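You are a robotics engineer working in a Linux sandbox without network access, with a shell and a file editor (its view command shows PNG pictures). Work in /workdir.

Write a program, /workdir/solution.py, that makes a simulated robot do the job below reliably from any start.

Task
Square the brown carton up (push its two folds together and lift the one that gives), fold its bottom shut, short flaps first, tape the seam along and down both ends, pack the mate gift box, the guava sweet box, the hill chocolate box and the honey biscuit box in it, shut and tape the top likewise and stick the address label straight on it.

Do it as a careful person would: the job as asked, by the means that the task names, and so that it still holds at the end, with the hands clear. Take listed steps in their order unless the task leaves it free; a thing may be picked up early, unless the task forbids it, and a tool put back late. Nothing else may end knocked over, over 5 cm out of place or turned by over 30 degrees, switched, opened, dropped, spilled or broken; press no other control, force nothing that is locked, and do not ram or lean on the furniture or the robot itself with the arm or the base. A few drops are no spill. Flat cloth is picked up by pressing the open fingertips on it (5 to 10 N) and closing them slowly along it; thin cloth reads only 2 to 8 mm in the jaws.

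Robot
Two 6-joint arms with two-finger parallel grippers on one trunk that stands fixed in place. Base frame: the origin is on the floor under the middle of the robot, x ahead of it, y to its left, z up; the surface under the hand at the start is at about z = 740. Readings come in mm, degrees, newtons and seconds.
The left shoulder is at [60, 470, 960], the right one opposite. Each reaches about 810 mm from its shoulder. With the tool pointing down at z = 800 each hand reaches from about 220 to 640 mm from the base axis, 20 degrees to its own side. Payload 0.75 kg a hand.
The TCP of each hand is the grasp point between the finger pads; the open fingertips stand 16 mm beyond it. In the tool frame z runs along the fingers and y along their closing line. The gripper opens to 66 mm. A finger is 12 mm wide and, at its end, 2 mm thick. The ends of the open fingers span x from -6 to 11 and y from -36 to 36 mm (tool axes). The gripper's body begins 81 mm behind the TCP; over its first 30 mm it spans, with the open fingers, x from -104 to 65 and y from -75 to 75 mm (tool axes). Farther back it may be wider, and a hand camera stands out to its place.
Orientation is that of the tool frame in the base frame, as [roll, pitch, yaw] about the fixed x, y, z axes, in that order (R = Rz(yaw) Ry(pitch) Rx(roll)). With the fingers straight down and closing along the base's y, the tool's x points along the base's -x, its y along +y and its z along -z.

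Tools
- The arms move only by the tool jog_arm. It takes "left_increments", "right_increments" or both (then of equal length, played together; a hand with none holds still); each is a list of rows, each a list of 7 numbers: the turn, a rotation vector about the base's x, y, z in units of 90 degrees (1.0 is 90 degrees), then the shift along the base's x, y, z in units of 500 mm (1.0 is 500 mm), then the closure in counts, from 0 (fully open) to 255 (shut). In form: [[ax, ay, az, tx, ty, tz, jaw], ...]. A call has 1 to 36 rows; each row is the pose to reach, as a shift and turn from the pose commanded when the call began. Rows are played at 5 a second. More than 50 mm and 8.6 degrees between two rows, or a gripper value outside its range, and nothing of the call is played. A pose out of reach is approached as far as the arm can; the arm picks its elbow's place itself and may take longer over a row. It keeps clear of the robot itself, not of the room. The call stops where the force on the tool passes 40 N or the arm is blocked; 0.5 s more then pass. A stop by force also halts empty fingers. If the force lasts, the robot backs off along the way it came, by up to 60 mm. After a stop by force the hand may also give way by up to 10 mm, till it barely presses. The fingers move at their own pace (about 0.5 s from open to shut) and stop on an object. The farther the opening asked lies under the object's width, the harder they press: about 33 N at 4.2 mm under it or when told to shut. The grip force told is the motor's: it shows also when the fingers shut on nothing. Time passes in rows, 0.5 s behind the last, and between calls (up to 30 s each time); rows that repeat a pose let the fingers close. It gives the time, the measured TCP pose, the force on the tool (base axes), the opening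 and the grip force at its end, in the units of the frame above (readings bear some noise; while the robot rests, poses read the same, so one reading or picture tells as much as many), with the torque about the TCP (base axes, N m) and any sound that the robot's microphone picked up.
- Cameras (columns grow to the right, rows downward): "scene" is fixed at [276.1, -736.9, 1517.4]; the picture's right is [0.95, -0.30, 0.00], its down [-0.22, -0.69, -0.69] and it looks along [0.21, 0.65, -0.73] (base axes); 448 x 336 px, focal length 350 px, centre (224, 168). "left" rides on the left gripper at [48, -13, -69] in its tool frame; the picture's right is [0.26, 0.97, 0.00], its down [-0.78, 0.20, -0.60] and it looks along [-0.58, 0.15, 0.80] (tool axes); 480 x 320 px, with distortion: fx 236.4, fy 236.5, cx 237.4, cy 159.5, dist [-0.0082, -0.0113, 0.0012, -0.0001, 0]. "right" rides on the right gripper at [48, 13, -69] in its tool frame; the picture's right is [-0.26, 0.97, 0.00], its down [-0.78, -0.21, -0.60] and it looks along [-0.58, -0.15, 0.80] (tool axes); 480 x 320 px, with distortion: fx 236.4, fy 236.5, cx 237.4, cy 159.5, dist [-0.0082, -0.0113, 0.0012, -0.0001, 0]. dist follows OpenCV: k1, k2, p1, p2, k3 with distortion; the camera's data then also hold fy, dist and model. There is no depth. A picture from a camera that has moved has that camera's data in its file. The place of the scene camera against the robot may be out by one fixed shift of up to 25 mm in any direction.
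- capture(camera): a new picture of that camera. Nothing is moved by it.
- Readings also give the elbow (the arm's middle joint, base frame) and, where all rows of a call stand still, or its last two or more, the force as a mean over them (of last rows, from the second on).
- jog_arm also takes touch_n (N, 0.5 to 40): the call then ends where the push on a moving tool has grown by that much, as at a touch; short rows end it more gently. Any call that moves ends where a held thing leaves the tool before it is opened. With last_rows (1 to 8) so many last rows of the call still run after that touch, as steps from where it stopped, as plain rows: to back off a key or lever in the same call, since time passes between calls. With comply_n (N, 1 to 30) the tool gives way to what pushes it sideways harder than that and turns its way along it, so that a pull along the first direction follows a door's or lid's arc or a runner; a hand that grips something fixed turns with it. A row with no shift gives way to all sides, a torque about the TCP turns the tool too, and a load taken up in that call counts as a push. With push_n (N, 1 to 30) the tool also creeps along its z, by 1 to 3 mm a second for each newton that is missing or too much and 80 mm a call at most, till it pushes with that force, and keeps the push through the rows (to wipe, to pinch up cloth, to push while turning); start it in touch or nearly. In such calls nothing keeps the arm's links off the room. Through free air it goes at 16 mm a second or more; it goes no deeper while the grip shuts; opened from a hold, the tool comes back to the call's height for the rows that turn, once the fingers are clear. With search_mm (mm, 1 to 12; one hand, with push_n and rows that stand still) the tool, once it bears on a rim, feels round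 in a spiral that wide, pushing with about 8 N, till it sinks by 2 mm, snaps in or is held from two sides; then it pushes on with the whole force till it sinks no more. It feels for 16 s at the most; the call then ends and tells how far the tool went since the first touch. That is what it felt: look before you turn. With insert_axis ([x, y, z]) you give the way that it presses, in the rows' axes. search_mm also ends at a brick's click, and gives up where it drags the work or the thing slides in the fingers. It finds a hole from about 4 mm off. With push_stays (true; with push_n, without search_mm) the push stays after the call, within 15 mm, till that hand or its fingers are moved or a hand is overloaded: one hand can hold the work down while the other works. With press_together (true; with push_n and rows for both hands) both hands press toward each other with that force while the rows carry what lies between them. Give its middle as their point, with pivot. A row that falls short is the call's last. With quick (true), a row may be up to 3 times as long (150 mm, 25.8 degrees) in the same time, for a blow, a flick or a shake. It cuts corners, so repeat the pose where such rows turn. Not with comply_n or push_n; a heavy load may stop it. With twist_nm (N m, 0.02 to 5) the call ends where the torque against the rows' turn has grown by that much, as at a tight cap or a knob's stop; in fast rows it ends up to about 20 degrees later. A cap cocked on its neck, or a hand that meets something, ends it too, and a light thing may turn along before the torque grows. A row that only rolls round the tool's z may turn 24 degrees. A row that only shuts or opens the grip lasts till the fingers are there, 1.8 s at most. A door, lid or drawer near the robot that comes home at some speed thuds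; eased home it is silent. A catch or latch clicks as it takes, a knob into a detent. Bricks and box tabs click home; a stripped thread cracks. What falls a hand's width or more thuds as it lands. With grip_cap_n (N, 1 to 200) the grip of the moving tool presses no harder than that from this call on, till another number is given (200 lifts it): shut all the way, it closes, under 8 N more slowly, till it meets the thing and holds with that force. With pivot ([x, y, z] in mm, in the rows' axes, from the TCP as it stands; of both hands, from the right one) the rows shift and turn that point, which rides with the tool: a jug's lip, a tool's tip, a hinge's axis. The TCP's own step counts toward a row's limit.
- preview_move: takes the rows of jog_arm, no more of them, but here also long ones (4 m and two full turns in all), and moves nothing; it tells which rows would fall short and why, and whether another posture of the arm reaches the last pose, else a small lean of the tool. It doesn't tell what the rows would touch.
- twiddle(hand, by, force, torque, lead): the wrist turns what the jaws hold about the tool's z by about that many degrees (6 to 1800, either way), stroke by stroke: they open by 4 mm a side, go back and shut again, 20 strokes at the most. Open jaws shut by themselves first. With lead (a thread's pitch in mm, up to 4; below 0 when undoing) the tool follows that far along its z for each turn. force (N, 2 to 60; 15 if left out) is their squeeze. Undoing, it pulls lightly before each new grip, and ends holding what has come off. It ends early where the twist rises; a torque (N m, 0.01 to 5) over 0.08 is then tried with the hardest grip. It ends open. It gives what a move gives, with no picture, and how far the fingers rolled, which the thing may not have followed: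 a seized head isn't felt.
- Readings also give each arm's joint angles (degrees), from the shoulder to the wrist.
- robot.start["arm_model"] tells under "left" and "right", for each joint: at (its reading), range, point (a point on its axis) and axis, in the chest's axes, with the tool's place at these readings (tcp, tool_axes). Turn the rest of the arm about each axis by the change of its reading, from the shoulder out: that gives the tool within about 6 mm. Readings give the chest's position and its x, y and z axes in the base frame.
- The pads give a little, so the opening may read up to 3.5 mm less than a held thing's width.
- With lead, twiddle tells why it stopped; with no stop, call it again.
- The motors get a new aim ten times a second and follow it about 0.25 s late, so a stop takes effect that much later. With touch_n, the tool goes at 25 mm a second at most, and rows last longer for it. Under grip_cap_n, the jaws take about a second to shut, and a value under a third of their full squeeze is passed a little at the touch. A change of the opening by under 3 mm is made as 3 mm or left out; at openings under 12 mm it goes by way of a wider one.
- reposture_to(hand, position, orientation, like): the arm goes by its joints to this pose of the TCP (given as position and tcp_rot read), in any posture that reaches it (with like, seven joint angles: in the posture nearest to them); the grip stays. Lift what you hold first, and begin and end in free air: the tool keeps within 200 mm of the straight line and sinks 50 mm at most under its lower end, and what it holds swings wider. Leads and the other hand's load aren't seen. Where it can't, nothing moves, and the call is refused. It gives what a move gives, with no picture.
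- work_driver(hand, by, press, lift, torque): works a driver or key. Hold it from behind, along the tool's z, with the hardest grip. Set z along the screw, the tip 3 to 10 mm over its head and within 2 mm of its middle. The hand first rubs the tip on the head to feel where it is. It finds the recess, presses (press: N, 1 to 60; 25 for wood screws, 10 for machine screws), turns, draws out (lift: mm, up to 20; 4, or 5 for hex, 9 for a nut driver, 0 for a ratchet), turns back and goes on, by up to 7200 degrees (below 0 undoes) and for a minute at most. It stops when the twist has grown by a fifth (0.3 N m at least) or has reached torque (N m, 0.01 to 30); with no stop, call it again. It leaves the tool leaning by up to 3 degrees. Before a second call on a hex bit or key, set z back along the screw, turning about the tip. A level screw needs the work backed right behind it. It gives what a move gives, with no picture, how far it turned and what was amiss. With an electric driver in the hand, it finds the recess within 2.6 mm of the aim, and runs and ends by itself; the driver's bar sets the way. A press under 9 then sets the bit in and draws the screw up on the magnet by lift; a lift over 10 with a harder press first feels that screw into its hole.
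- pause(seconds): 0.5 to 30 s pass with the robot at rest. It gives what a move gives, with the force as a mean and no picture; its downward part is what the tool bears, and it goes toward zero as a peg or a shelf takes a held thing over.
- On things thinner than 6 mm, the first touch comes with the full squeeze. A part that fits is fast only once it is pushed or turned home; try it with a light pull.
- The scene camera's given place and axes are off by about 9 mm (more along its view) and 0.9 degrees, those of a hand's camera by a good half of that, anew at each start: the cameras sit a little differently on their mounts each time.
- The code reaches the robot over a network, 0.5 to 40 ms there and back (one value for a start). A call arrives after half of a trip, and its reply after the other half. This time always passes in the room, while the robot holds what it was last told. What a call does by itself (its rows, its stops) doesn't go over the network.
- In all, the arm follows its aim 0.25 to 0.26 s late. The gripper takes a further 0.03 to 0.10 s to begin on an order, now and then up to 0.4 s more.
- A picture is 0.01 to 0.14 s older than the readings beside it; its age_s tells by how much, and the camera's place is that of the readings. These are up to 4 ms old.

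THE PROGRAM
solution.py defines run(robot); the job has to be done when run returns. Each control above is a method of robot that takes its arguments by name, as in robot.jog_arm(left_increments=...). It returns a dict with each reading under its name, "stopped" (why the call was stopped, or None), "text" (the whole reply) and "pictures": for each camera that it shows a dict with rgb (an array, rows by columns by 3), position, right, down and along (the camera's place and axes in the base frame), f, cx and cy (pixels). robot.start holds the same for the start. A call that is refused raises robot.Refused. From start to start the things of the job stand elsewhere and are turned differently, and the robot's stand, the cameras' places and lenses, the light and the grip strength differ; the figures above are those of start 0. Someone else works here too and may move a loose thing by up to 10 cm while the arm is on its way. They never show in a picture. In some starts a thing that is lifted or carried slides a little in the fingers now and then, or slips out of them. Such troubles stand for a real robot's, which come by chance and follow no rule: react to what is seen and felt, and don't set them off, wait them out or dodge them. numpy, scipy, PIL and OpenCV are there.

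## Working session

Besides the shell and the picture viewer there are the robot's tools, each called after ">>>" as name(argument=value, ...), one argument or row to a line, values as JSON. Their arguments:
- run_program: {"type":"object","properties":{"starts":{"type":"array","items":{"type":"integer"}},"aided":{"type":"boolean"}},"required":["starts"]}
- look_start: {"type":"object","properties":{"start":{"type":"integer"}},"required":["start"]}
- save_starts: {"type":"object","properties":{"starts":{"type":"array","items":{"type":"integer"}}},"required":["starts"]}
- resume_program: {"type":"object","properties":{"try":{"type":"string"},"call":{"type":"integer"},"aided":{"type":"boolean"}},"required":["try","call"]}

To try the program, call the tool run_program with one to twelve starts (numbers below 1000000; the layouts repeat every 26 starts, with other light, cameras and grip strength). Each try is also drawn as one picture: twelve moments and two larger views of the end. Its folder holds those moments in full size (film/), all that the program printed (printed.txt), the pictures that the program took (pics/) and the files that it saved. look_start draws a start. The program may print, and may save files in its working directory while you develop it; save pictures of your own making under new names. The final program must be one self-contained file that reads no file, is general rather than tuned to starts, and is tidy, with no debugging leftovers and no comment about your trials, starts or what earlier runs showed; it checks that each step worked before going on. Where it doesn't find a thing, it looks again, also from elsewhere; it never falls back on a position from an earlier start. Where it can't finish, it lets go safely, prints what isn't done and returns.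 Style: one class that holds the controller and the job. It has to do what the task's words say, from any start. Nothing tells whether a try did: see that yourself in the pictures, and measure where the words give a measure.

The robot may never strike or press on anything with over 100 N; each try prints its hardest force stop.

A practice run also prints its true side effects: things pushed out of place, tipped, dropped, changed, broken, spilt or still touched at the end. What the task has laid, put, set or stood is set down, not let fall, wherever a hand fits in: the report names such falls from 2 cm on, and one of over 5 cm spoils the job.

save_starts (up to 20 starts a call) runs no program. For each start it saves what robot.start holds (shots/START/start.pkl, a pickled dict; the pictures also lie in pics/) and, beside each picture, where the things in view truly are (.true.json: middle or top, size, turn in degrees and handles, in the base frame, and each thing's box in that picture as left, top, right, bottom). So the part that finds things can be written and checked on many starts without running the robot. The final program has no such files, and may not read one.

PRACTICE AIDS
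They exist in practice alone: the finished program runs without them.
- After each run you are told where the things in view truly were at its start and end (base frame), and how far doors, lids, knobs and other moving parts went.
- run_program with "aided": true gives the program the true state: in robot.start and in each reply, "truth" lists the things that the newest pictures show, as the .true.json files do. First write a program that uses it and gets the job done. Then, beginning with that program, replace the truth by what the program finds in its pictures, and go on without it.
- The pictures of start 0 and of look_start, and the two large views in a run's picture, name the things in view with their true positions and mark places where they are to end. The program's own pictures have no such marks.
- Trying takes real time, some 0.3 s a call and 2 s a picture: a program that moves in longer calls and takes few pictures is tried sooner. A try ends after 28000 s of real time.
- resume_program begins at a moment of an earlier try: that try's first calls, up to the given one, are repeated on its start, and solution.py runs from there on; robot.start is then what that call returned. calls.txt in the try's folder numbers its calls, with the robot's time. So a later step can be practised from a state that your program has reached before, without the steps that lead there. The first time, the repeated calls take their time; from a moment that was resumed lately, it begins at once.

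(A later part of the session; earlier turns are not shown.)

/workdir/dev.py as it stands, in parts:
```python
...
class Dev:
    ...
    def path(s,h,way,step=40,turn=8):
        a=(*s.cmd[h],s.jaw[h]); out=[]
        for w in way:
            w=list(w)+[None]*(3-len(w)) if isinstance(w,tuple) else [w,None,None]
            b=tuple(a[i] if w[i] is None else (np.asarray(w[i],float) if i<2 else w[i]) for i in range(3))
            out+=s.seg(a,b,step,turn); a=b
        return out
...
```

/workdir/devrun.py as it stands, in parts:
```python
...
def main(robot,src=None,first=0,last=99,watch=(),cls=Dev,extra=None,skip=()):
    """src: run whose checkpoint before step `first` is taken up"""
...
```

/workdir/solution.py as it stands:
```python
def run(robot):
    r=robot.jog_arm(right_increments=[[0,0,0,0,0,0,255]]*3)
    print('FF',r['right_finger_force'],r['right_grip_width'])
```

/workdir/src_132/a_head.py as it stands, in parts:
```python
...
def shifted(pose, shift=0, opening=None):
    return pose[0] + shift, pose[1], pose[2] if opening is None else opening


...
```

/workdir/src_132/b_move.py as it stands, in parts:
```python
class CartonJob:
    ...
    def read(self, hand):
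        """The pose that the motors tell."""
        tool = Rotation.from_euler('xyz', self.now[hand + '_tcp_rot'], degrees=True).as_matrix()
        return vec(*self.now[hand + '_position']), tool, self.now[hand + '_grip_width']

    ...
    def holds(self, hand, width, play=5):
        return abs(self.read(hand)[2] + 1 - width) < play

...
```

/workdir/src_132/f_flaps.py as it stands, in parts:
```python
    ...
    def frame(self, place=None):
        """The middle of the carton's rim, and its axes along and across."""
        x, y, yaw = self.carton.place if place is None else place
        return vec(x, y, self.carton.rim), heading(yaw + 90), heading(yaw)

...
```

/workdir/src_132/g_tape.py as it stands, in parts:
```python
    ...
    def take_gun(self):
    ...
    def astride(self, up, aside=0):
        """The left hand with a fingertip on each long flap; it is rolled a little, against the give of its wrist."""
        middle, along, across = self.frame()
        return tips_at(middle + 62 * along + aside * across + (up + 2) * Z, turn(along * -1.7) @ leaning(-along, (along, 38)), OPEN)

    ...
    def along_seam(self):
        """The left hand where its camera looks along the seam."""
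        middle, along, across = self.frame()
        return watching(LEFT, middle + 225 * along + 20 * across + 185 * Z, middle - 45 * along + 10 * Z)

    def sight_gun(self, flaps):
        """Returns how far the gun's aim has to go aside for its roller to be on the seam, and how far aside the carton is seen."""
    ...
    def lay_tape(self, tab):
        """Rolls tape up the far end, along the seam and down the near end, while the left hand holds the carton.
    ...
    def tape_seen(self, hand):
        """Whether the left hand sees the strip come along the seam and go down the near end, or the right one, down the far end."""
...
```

View /workdir/view/x.png

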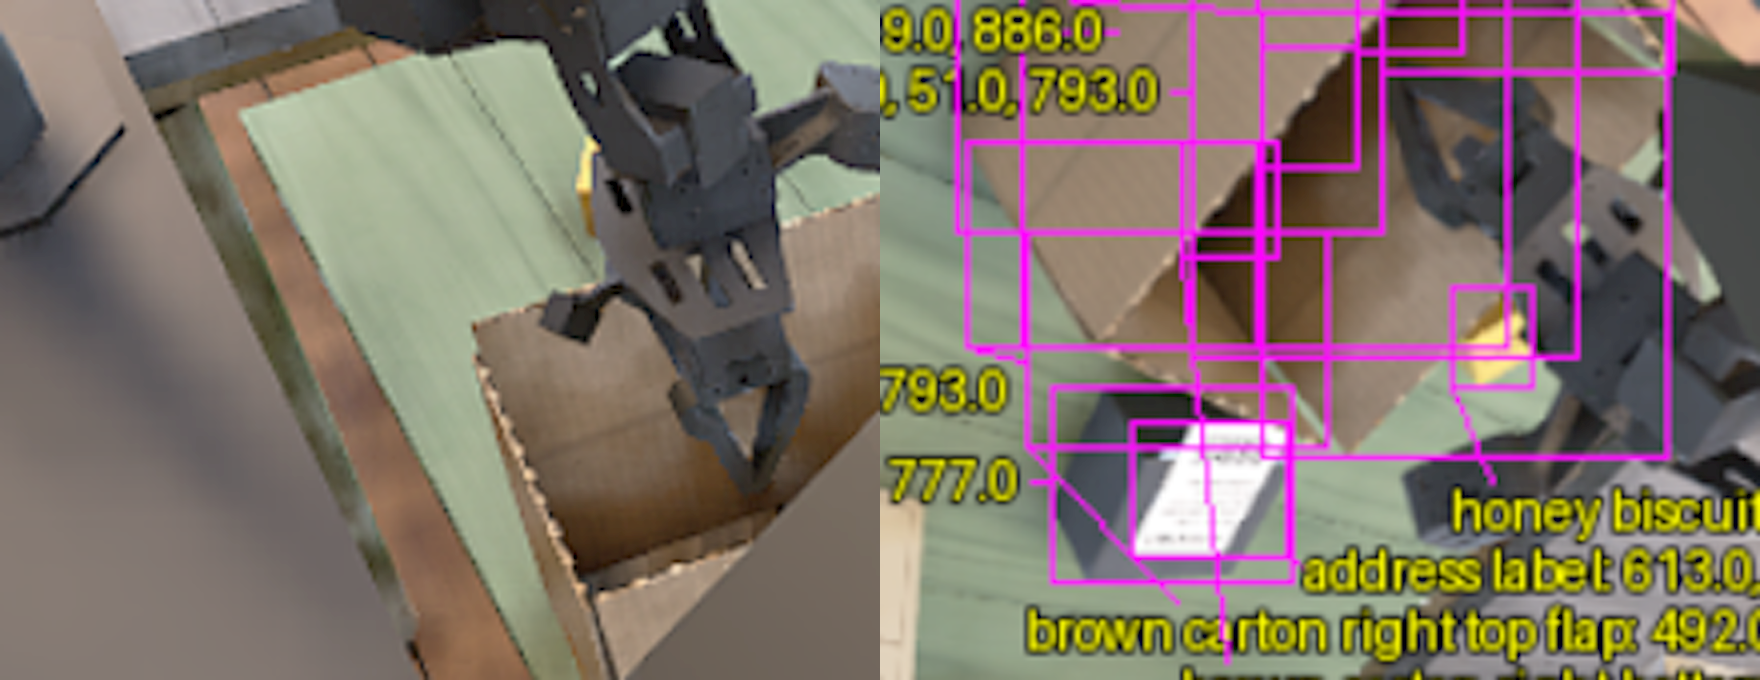

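```bash
cd /workdir && python - <<'E'
import cv2,numpy as np
def crop(s,n,box,sc):
    i=cv2.imread('runs/132_start%d/pics/%s.png'%(s,n))[box[1]:box[3],box[0]:box[2]]; i=cv2.resize(i,(480,480),interpolation=cv2.INTER_CUBIC)
    cv2.putText(i,'%d %s'%(s,n),(3,14),cv2.FONT_HERSHEY_SIMPLEX,0.5,(0,255,255),1); return i
a=[crop(122,'190_left',(130,20,310,200),1),crop(122,'206_left',(130,0,290,160),1),crop(122,'191_right',(170,10,350,190),1),crop(122,'411_left',(130,20,310,200),1)]
b=[crop(118,n,(90,0,360,270),1) for n in ('351_left','400_left','447_left','497_left')]
cv2.imwrite('view/x.png',np.vstack([np.hstack(a),np.hstack(b)]))
E
grep -n "roll_on_top\|roll_along\|start_tape\|end_tape" -A2 runs/129_start108/log.txt | grep -v "^--" | sed 's/T front.*roller/T roller/; s/lay_tape:[0-9]*>//; s/q \[.*\]//' | cut -c1-230 | sed -n '1,62p'
```

```text
480:#220 t306 mbda>:1969>tape:1781>start_tape:1676>roll:1671 rows 4 | r tips [ 581.6 -177.1 1093.9] lag [-1.7 -0.5  9.9] F [-14.4  -5.  -10.7] w 21.8  
481-      T roller [-157.6   12.4  -15.8] tilt 91 skew [-0.1 -2.3] read [-161.5  -14.1  -19.2] 91
482-      M 0.02 w 21.8 ff 20
483:#221 t307 mbda>:1969>tape:1781>start_tape:1680>roll:1671 rows 2 | r tips [ 590.4 -183.  1056.5] lag [-0.4  1.   8.7] F [ 0.3  0.6 -1.6] w 21.8  
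484-      T roller [-154.4    9.   -49.4] tilt 95 skew [ 0.1 -1.7] read [-156.6  -16.1  -52.9] 96
485-      M 0.14 w 21.8 ff 20
486:#222 t308 mbda>:1969>tape:1781>start_tape:1681>roll:1671 rows 7 | r tips [ 563.4 -170.5 1047.3] lag [-17.3  19.1  12.8] F [19.3  1.4 -0.5] w 23.6  
487-      T roller [-137.5   10.   -63.5] tilt 91 skew [ 1.9 -1.8] read [-117.8  -13.4  -59.5] 98
488-      M -1.17 w 23.6 ff 20
489:#223 t310 mbda>:1969>tape:1781>start_tape:1682>roll:1671 rows 4 | r tips [ 561.2 -171.8 1077.9] lag [-15.1  20.4   9.2] F [-6.3 -6.7 -9.7] w 23.6 
490-      T roller [-135.1    7.8  -32. ] tilt 92 skew [ 1.9 -1.5] read [-117.2  -14.9  -29. ] 98
491-      M -1.26 w 23.6 ff 20
492:#224 t316 bda>:1969>tape:1781>roll_on_top:1693>roll:1671 rows 26 | r tips [ 416.5 -100.6 1114.7] lag [ 1.  -4.1 -0.1] F [4.5 5.9 4.2] w 24.8 
493-      T roller [-86.   29.1  14. ] tilt 57 skew [-5.5 -3.4] read [-66.6   3.9   3.3] 66
494-      M -0.35 w 24.8 ff 20
495:#225 t321 <lambda>:1969>tape:1781>roll_on_top:1697 rows 22 | l tips [ 286.3  -30.2 1075.4] lag [-0.7  1.5 -1.2] F [-2.2  9.8 -3.2] w 66.0  
496-      T roller [-85.1  26.8  13.8] tilt 58 skew [-5.4 -3.4] read [-67.2   1.8   3.8] 66
497:#226 look left :1781>roll_on_top:1699>sight_gun:1652>look:581 front [430.0, -24.0, 876.0] 153.0 90 back wall [355.0, -181.0, 876.0]   bbf 90 btf 0 bw 88 fbf 88 lbf 90 ltf 2 lw 92 rbf 90
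498:   fit 1969>tape:1781>roll_on_top:1699>sight_gun:1655 [401.1 -99.2  65.9] -> [ 378.6 -100.8   65.6] sd [2.5 1.2 0.6] agree 0.37
499:   fit 1969>tape:1781>roll_on_top:1699>sight_gun:1657 [0. 0. 0. 0.] -> [-10.   15.4  -8.4   2.8] sd [3.9 3.  1.2 0.7] agree 0.48
500-   sighted: aim aside -9 carton aside -11 swing was 0.0
501:#227 t323 bda>:1969>tape:1781>roll_on_top:1703>roll:1671 rows 5 | r tips [ 435.1 -112.1 1136.2] lag [ 2.1 -1.9 10. ] F [-6.5 -4.2 -9.3] w 21.8 
502-      T roller [-78.7   9.4  25. ] tilt 67 skew [-3.6  0.2] read [-83.1  -5.3  24. ] 67
503-      M 0.17 w 21.8 ff 20
504:#228 t324 bda>:1969>tape:1781>roll_on_top:1705>roll:1671 rows 7 | r tips [ 433.2 -112.1 1123.2] lag [ 0.7 -0.5 -8.9] F [3.6 3.  7.4] w 21.8 
505-      T roller [-81.9   6.1  14.4] tilt 65 skew [-3.   0.8] read [-86.4  -7.3  12.2] 66
506-      M -0.17 w 21.8 ff 20
507:#229 look left :1781>roll_on_top:1699>sight_gun:1652>look:581 front [430.0, -24.0, 876.0] 153.0 90 back wall [355.0, -181.0, 876.0]   bbf 90 btf 0 bw 88 fbf 88 lbf 90 ltf 1 lw 92 rbf 90
508:   fit 1969>tape:1781>roll_on_top:1699>sight_gun:1655 [401.1 -99.2  65.8] -> [372.7 -99.4  64.5] sd [2.2 1.1 0.5] agree 0.48
509:   fit 1969>tape:1781>roll_on_top:1699>sight_gun:1657 [0. 0. 0. 0.] -> [  1.7 -11.2   4.6  -1.6] sd [1.8 1.9 1.2 0.7] agree 0.59
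510-   sighted: aim aside 2 carton aside -12 swing was -2.7
511:#230 t328 <lambda>:1969>tape:1781>roll_along:1711 rows 13 | l tips [415.5 -25.9 964.2] lag [-3.2 -1.3 -0.3] F [-8.9  7.4 -2.5] w 55.9  
512-      T roller [-83.9   5.5  14.6] tilt 65 skew [-2.8  1.1] read [-86.5  -6.8  12.2] 66
513:#231 t329 <lambda>:1969>tape:1781>roll_along:1712 rows 4 | l tips [418.3 -29.3 933.8] lag [ -5.7   1.7 -18.6] F [ 4.5 -2.9 12.9] w 55.9  
514-      T roller [-82.9   8.1  13.5] tilt 65 skew [-2.9  1.1] read [-86.4  -4.5  12.1] 66
515:#232 t334 mbda>:1969>tape:1781>roll_along:1713>roll:1671 rows 23 | r tips [ 182.4    7.  1050.5] lag [-4.2 -1.4 -5.2] F [ 2.2 -5.8  3.4] w 23.4 
516-      T roller [93.2  5.2 13.4] tilt 26 skew [-3.3  0.2] read [100.1  -9.5  -6.7] 33
517-      M -1.04 w 23.4 ff 20
518:#233 t335 mbda>:1969>tape:1781>roll_along:1716>roll:1671 rows 3 | r tips [ 170.    13.3 1045.7] lag [-5.1 -1.7 -5.1] F [ 3.8 -6.7  2.5] w 23.4 
519-      T roller [101.9   4.8  15.2] tilt 24 skew [-3.   0.2] read [110.3 -10.   -7.5] 31
520-      M -1.01 w 23.4 ff 20
521:#234 t336 mbda>:1969>tape:1781>roll_along:1716>roll:1671 rows 2 | r tips [ 163.3   16.1 1044.7] lag [-4.6 -1.6 -4. ] F [ 2.8 -6.7  3.2] w 23.4  
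522-      T roller [109.5   4.5  14.2] tilt 24 skew [-2.9  0.1] read [116.7 -11.2  -7.4] 31
523-      M -1.12 w 23.4 ff 20
524:#235 t337 mbda>:1969>tape:1781>roll_along:1716>roll:1671 rows 2 | r tips [ 157.    18.5 1045.7] lag [-4.6 -1.  -5.1] F [ 2.8 -6.5  3.1] w 23.4  
525-      T roller [117.    2.6  14.8] tilt 24 skew [-2.7  0. ] read [124.1 -11.8  -7.2] 31
526-      M -1.05 w 23.4 ff 20
527:#236 t338 mbda>:1969>tape:1781>roll_along:1716>roll:1671 rows 2 | r tips [ 141.2   21.1 1034.2] lag [ 4.5 -0.7  5.9] F [ 0.7 -5.2 -2.8] w 22.6  
528-      T roller [157.4  -2.2 -28.9] tilt 37 skew [-3.7  0.5] read [143.  -18.5 -22.5] 33
529-      M 0.17 w 22.6 ff 20
530:#237 t342 lambda>:1969>tape:1781>end_tape:1725>roll:1671 rows 16 | r tips [159.8  11.5 988.4] lag [12.  -2.9  6.2] F [-4.3  1.9 -1.1] w 23.1  
531-      T roller [135.8   7.7 -59.3] tilt 30 skew [-1.8  0.2] read [118.2  -9.6 -47.1] 24
532-      M 0.86 w 23.1 ff 19
533:#238 t345 pe:1781>end_tape:1726><genexpr>:1726>roll:1671 rows 15 | r tips [ 202.1   -4.9 1055.4] lag [ 3.7 -2.7 11.1] F [-0.3  1.  -7.4] w 22.9  
534-      T roller [174.    6.8 -50.7] tilt 62 skew [-0.2  0.1] read [154.8 -11.4 -45.8] 57
535-      M 0.24 w 22.9 ff 20
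536:#239 t348 pe:1781>end_tape:1726><genexpr>:1726>roll:1671 rows 12 | r tips [ 230.1  -19.1 1063.5] lag [ 3.8 -1.6 13.4] F [-1.1  2.1 -6.9] w 22.9 
537-      T roller [174.2   4.4 -50.2] tilt 72 skew [0.2 0.4] read [154.7 -13.4 -47.6] 67
538-      M 0.17 w 22.9 ff 20
539:#240 t352 lambda>:1969>tape:1781>end_tape:1728>roll:1671 rows 13 | r tips [ 134.3  -80.6 1162.2] lag [ 3.1 -5.6 10.7] F [-0.4  8.1 -0.4] w 22.9  
540-      T roller [209.2 -92.7  54.7] tilt 64 skew [0.1 0.8] read [ 192.  -109.3   58.8] 59
541-      M 0.29 w 22.9 ff 20
```

View /workdir/view/x.png

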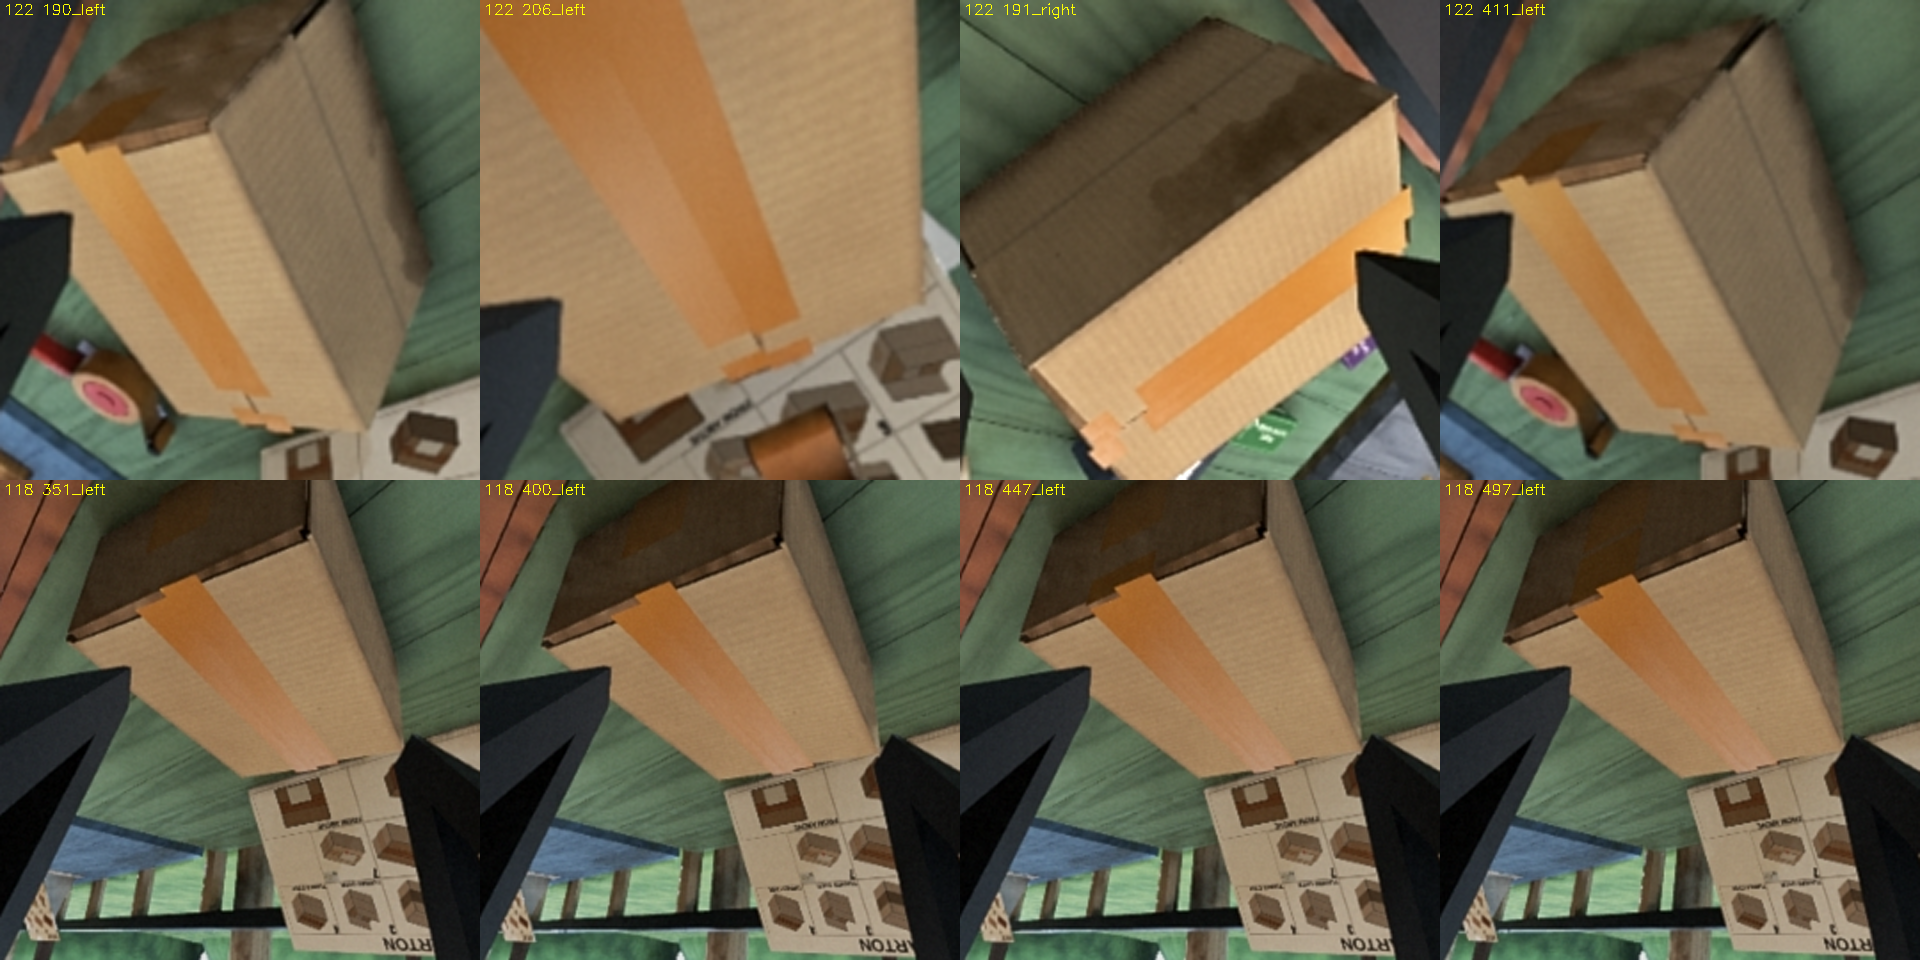

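```bash
cd /workdir && mkdir -p exp && cat > var1.py <<'E'
import sys,os; sys.path.insert(0,"/workdir")
def run(robot):
    s=int(os.getcwd().split('start')[-1].split('_')[0].split('-')[0].split('.')[0])
    for V in range(12):
        d='/workdir/exp/a_v%d_start%d'%(V,s)
        try: os.mkdir(d); break
        except FileExistsError: pass
    os.chdir(d)
    import devrun
    from devrun import Dev,main,log,np,RIGHT,LEFT,shifted,GUN_REACH
    class T(Dev):
        V=0
        def roll(self,*a,**k):
            r=super().roll(*a,**k); log('      H',a,repr(r[-90:])); return r
        def roll_on_top(self,aim):
            V=self.V; log('VARIANT',V)
            along=self.frame()[1]
            top=30 if V in(1,3) else 21
            on_top=(-42,3,62) if V in(2,3) else (-62,3,66)
            back=-66 if V in(2,3) else -84
            way=[(aim, 0, 100, 8), (aim - 8, 12, 98, 6), (aim - 8, top, 96, 4), (aim - 8, 8+(top-21)/2, 90), (-82, 5, 79), (-62,3,66)]
            if V in(2,3): way.append(on_top)
            if V==4: way=[(aim,0,100,8),(aim-14,12,98,5),(aim-20,28,94,2),(aim-16,16,86),(-90,6,76),(-62,3,66)]
            if V==0:
                for p in way: self.roll(p,step=8)
            else:
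                self.roll(*way[:4],step=8); self.roll(*way[4:],step=8)
            for up in 16, 26, 36:
                if self.lag(RIGHT) @ along > 14:
                    self.roll((on_top[0]-12, up, 68), (on_top[0], up, 66), on_top, step=8)
            self.go(LEFT, self.astride(15), shifted(self.astride(35), 45 * along), self.along_seam(), step=45, swing=8.4, hold=1)
            for _ in range(3):
                swing = np.clip(self.gun_swing + self.sight_gun((90, 90, 90, 90))[0] / GUN_REACH, -10, 10)
                if abs(swing - self.gun_swing) < 2 and self.holds(RIGHT, 23, 2.2):
                    self.gun_swing = swing
                    break
                self.roll((back, 35, on_top[2]), step=8)
                self.gun_swing = swing
                self.roll((back, 35, on_top[2]), (back, 35, on_top[2]), (back+4, 3, on_top[2]), step=8)
    T.V=V
    def extra(j):
        j.gun_home=None; j.take_gun(); r=j.lay_tape(60); s=j.tape_seen(LEFT); devrun.say('RESULT',V,r,s,j.heard.count('snap'))
    main(robot,last=5,cls=T,extra=extra)
E
cp var1.py solution.py; python -c "
import ast;ast.parse(open('solution.py').read())"
```

```text
(no output)
```

>>> run_program(
  starts=[120,122,120,122,120,122,120,122,120,122],
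  aided=true,
)

```text
start 120: the program crashed; ended at 0 s after 0 calls; force stops 0; side effects: none; picture: runs/133_start120/film.png
truly, at the start (base frame, mm): mate gift box middle [247.0, 227.0, 760.0], turned -108.0 degrees; brown carton inside top [275.0, -65.0, 828.0], turned -90.0 degrees; guava sweet box middle [417.0, 314.0, 757.0], turned -87.0 degrees; hill chocolate box middle [356.0, 89.0, 753.0], turned 175.0 degrees; honey biscuit box middle [365.0, 225.0, 760.0], turned 0.0 degrees; address label middle [490.0, 180.0, 815.0], turned -90.0 degrees; brown carton left wall middle [320.0, -30.0, 749.0], turned to 2.0 degrees (shut 90.0, open 0.0); brown carton left bottom flap middle [230.0, -30.0, 749.0], turned to 0.0 degrees (shut 90.0, open 0.0); brown carton front bottom flap middle [226.0, -65.0, 742.0], turned to 0.0 degrees (shut 90.0, open 0.0); label feeder middle [516.0, 180.0, 777.0], turned -90.0 degrees; brown carton left top flap middle [410.0, -30.0, 749.0], turned to 0.0 degrees (shut 90.0, open 0.0); brown carton front top flap middle [414.0, -65.0, 742.0], turned to 0.0 degrees (shut 90.0, open 0.0); brown carton back wall middle [320.0, -235.0, 752.0], turned to 178.0 degrees (shut 90.0, open 0.0); brown carton back bottom flap middle [226.0, -235.0, 752.0], turned to 0.0 degrees (shut 90.0, open 0.0); brown carton back top flap middle [414.0, -235.0, 752.0], turned to 0.0 degrees (shut 90.0, open 0.0)
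truly, at the end (base frame, mm): mate gift box middle [247.0, 227.0, 760.0], turned -108.0 degrees; brown carton inside top [275.0, -65.0, 828.0], turned -90.0 degrees; guava sweet box middle [417.0, 314.0, 757.0], turned -87.0 degrees; hill chocolate box middle [356.0, 89.0, 753.0], turned 175.0 degrees; honey biscuit box middle [365.0, 225.0, 760.0], turned 0.0 degrees; address label middle [490.0, 180.0, 815.0], turned -90.0 degrees; brown carton left wall middle [320.0, -30.0, 749.0], turned to 2.0 degrees (shut 90.0, open 0.0); brown carton left bottom flap middle [230.0, -30.0, 749.0], turned to 0.0 degrees (shut 90.0, open 0.0); brown carton front bottom flap middle [226.0, -65.0, 742.0], turned to 0.0 degrees (shut 90.0, open 0.0); label feeder middle [516.0, 180.0, 777.0], turned -90.0 degrees; brown carton left top flap middle [410.0, -30.0, 749.0], turned to 0.0 degrees (shut 90.0, open 0.0); brown carton front top flap middle [414.0, -65.0, 742.0], turned to 0.0 degrees (shut 90.0, open 0.0); brown carton back wall middle [320.0, -235.0, 752.0], turned to 178.0 degrees (shut 90.0, open 0.0); brown carton back bottom flap middle [226.0, -235.0, 752.0], turned to 0.0 degrees (shut 90.0, open 0.0); brown carton back top flap middle [414.0, -235.0, 752.0], turned to 0.0 degrees (shut 90.0, open 0.0)
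truly, parts that move: brown carton left wall turns from 90 (shut) to 0 (open) degrees: 2 at the start, 2 to 2 on the way, 2 at the end; brown carton left bottom flap turns from 90 (shut) to 0 (open) degrees: 0 at the start, 0 to 0 on the way, 0 at the end; brown carton front bottom flap turns from 90 (shut) to 0 (open) degrees: 0 at the start, 0 to 0 on the way, 0 at the end; brown carton left top flap turns from 90 (shut) to 0 (open) degrees: 0 at the start, 0 to 0 on the way, 0 at the end; brown carton front top flap turns from 90 (shut) to 0 (open) degrees: 0 at the start, 0 to 0 on the way, 0 at the end; brown carton back wall turns from 90 (shut) to 0 (open) degrees: 178 at the start, 178 to 178 on the way, 178 at the end; brown carton back bottom flap turns from 90 (shut) to 0 (open) degrees: 0 at the start, 0 to 0 on the way, 0 at the end; brown carton back top flap turns from 90 (shut) to 0 (open) degrees: 0 at the start, 0 to 0 on the way, 0 at the end
                                                                                                                                ~~~~~~~~~~~^^
  File "/workdir/job.py", line 749, in survey
    self.travel({h: [watching(h, vec(*eye), vec(*target, TABLE), roll)]
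    ~~~~~~~~~~~^^^^^^^^^^^^^^^^^^^^^^^^^^^^^^^^^^^^^^^^^^^^^^^^^^^^^^^^
                 for h, (eye, target, roll) in zip(HANDS, station)})
                 ^^^^^^^^^^^^^^^^^^^^^^^^^^^^^^^^^^^^^^^^^^^^^^^^^^^
  File "/workdir/job.py", line 540, in travel
    stop = self.send(rows, quick=True)
  File "/workdir/devrun.py", line 32, in send
    r=super().send(rows,**o); w=where()
  File "/workdir/job.py", line 407, in send
    self.now = self.robot.jog_arm(**increments, **options)
               ~~~~~~~~~~~~~~~~~~^^^^^^^^^^^^^^^^^^^^^^^^^
  File "/workdir/devrun.py", line 18, in call
    t=time.time(); r=getattr(s.r,name)(**kw); s.n+=1; s.wall[name]=s.wall.get(name,0)+time.time()-t; s.note(r); return r
                     ~~~~~~~~~~~~~~~~~^^^^^^
         ~~~~^^^^^^^^^^^^^^^^^^
FileNotFoundError: [Errno 2] No such file or directory: '.link/new'

During handling of the above exception, another exception occurred:

Traceback (most recent call last):
  File "solution.py", line 43, in run
    main(robot,last=5,cls=T,extra=extra)
    ~~~~^^^^^^^^^^^^^^^^^^^^^^^^^^^^^^^^
  File "/workdir/devrun.py", line 86, in main
    say('FAILED at call',link.n,traceback.format_exc()[-700:]); j.peek()
                                                                ~~~~~~^^
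  File "/workdir/devrun.py", line 40, in peek
    P=self.robot.capture(camera=cam)['pictures'][cam]; cv2.imwrite('p%03d.png'%self.robot.n,P['rgb'][...,::-1]); log('      P%d'%self.robot.n,self.robot.brief(),self.gunlog())
      ~~~~~~~~~~~~~~~~~~^^^^^^^^^^^^
  File "/workdir/devrun.py", line 18, in call
    t=time.time(); r=getattr(s.r,name)(**kw); s.n+=1; s.wall[name]=s.wall.get(name,0)+time.time()-t; s.note(r); return r
                     ~~~~~~~~~~~~~~~~~^^^^^^
FileNotFoundError: [Errno 2] No such file or directory: '.link/new'

start 122: the program crashed; ended at 0 s after 0 calls; force stops 0; side effects: none; picture: runs/133_start122/film.png
truly, at the start (base frame, mm): brown carton middle [370.0, -165.0, 742.0], turned -90.0 degrees; mate gift box middle [280.0, 25.0, 760.0], turned 0.0 degrees; brown carton inside top [325.0, -165.0, 828.0], turned -90.0 degrees; guava sweet box middle [318.0, 157.0, 757.0], turned 76.0 degrees; hill chocolate box middle [415.0, 25.0, 753.0], turned 0.0 degrees; honey biscuit box middle [438.0, 138.0, 760.0], turned -57.0 degrees; address label middle [540.0, 80.0, 815.0], turned -90.0 degrees; brown carton left wall middle [370.0, -130.0, 749.0], turned to 2.0 degrees (shut 90.0, open 0.0); brown carton front bottom flap middle [276.0, -165.0, 742.0], turned to 0.0 degrees (shut 90.0, open 0.0); brown carton left bottom flap middle [280.0, -130.0, 749.0], turned to 0.0 degrees (shut 90.0, open 0.0); brown carton back wall middle [370.0, -335.0, 752.0], turned to 178.0 degrees (shut 90.0, open 0.0); brown carton left top flap middle [460.0, -130.0, 749.0], turned to 0.0 degrees (shut 90.0, open 0.0); brown carton front top flap middle [464.0, -165.0, 742.0], turned to 0.0 degrees (shut 90.0, open 0.0); brown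 carton back bottom flap middle [276.0, -335.0, 752.0], turned to 0.0 degrees (shut 90.0, open 0.0); brown carton back top flap middle [464.0, -335.0, 752.0], turned to 0.0 degrees (shut 90.0, open 0.0); label feeder middle [566.0, 80.0, 777.0], turned -90.0 degrees
truly, at the end (base frame, mm): brown carton middle [370.0, -165.0, 742.0], turned -90.0 degrees; mate gift box middle [280.0, 25.0, 760.0], turned 0.0 degrees; brown carton inside top [325.0, -165.0, 828.0], turned -90.0 degrees; guava sweet box middle [318.0, 157.0, 757.0], turned 76.0 degrees; hill chocolate box middle [415.0, 25.0, 753.0], turned 0.0 degrees; honey biscuit box middle [438.0, 138.0, 760.0], turned -57.0 degrees; address label middle [540.0, 80.0, 815.0], turned -90.0 degrees; brown carton left wall middle [370.0, -130.0, 749.0], turned to 2.0 degrees (shut 90.0, open 0.0); brown carton front bottom flap middle [276.0, -165.0, 742.0], turned to 0.0 degrees (shut 90.0, open 0.0); brown carton left bottom flap middle [280.0, -130.0, 749.0], turned to 0.0 degrees (shut 90.0, open 0.0); brown carton back wall middle [370.0, -335.0, 752.0], turned to 178.0 degrees (shut 90.0, open 0.0); brown carton left top flap middle [460.0, -130.0, 749.0], turned to 0.0 degrees (shut 90.0, open 0.0); brown carton front top flap middle [464.0, -165.0, 742.0], turned to 0.0 degrees (shut 90.0, open 0.0); brown carton back bottom flap middle [276.0, -335.0, 752.0], turned to 0.0 degrees (shut 90.0, open 0.0); brown carton back top flap middle [464.0, -335.0, 752.0], turned to 0.0 degrees (shut 90.0, open 0.0); label feeder middle [566.0, 80.0, 777.0], turned -90.0 degrees
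truly, parts that move: brown carton left wall turns from 90 (shut) to 0 (open) degrees: 2 at the start, 2 to 2 on the way, 2 at the end; brown carton front bottom flap turns from 90 (shut) to 0 (open) degrees: 0 at the start, 0 to 0 on the way, 0 at the end; brown carton left bottom flap turns from 90 (shut) to 0 (open) degrees: 0 at the start, 0 to 0 on the way, 0 at the end; brown carton back wall turns from 90 (shut) to 0 (open) degrees: 178 at the start, 178 to 178 on the way, 178 at the end; brown carton left top flap turns from 90 (shut) to 0 (open) degrees: 0 at the start, 0 to 0 on the way, 0 at the end; brown carton front top flap turns from 90 (shut) to 0 (open) degrees: 0 at the start, 0 to 0 on the way, 0 at the end; brown carton back bottom flap turns from 90 (shut) to 0 (open) degrees: 0 at the start, 0 to 0 on the way, 0 at the end; brown carton back top flap turns from 90 (shut) to 0 (open) degrees: 0 at the start, 0 to 0 on the way, 0 at the end
                                                                                                                                ~~~~~~~~~~~^^
  File "/workdir/job.py", line 749, in survey
    self.travel({h: [watching(h, vec(*eye), vec(*target, TABLE), roll)]
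    ~~~~~~~~~~~^^^^^^^^^^^^^^^^^^^^^^^^^^^^^^^^^^^^^^^^^^^^^^^^^^^^^^^^
                 for h, (eye, target, roll) in zip(HANDS, station)})
                 ^^^^^^^^^^^^^^^^^^^^^^^^^^^^^^^^^^^^^^^^^^^^^^^^^^^
  File "/workdir/job.py", line 540, in travel
    stop = self.send(rows, quick=True)
  File "/workdir/devrun.py", line 32, in send
    r=super().send(rows,**o); w=where()
  File "/workdir/job.py", line 407, in send
    self.now = self.robot.jog_arm(**increments, **options)
               ~~~~~~~~~~~~~~~~~~^^^^^^^^^^^^^^^^^^^^^^^^^
  File "/workdir/devrun.py", line 18, in call
    t=time.time(); r=getattr(s.r,name)(**kw); s.n+=1; s.wall[name]=s.wall.get(name,0)+time.time()-t; s.note(r); return r
                     ~~~~~~~~~~~~~~~~~^^^^^^
         ~~~~^^^^^^^^^^^^^^^^^^
FileNotFoundError: [Errno 2] No such file or directory: '.link/new'

During handling of the above exception, another exception occurred:

Traceback (most recent call last):
  File "solution.py", line 43, in run
    main(robot,last=5,cls=T,extra=extra)
    ~~~~^^^^^^^^^^^^^^^^^^^^^^^^^^^^^^^^
  File "/workdir/devrun.py", line 86, in main
    say('FAILED at call',link.n,traceback.format_exc()[-700:]); j.peek()
                                                                ~~~~~~^^
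  File "/workdir/devrun.py", line 40, in peek
    P=self.robot.capture(camera=cam)['pictures'][cam]; cv2.imwrite('p%03d.png'%self.robot.n,P['rgb'][...,::-1]); log('      P%d'%self.robot.n,self.robot.brief(),self.gunlog())
      ~~~~~~~~~~~~~~~~~~^^^^^^^^^^^^
  File "/workdir/devrun.py", line 18, in call
    t=time.time(); r=getattr(s.r,name)(**kw); s.n+=1; s.wall[name]=s.wall.get(name,0)+time.time()-t; s.note(r); return r
                     ~~~~~~~~~~~~~~~~~^^^^^^
FileNotFoundError: [Errno 2] No such file or directory: '.link/new'
```

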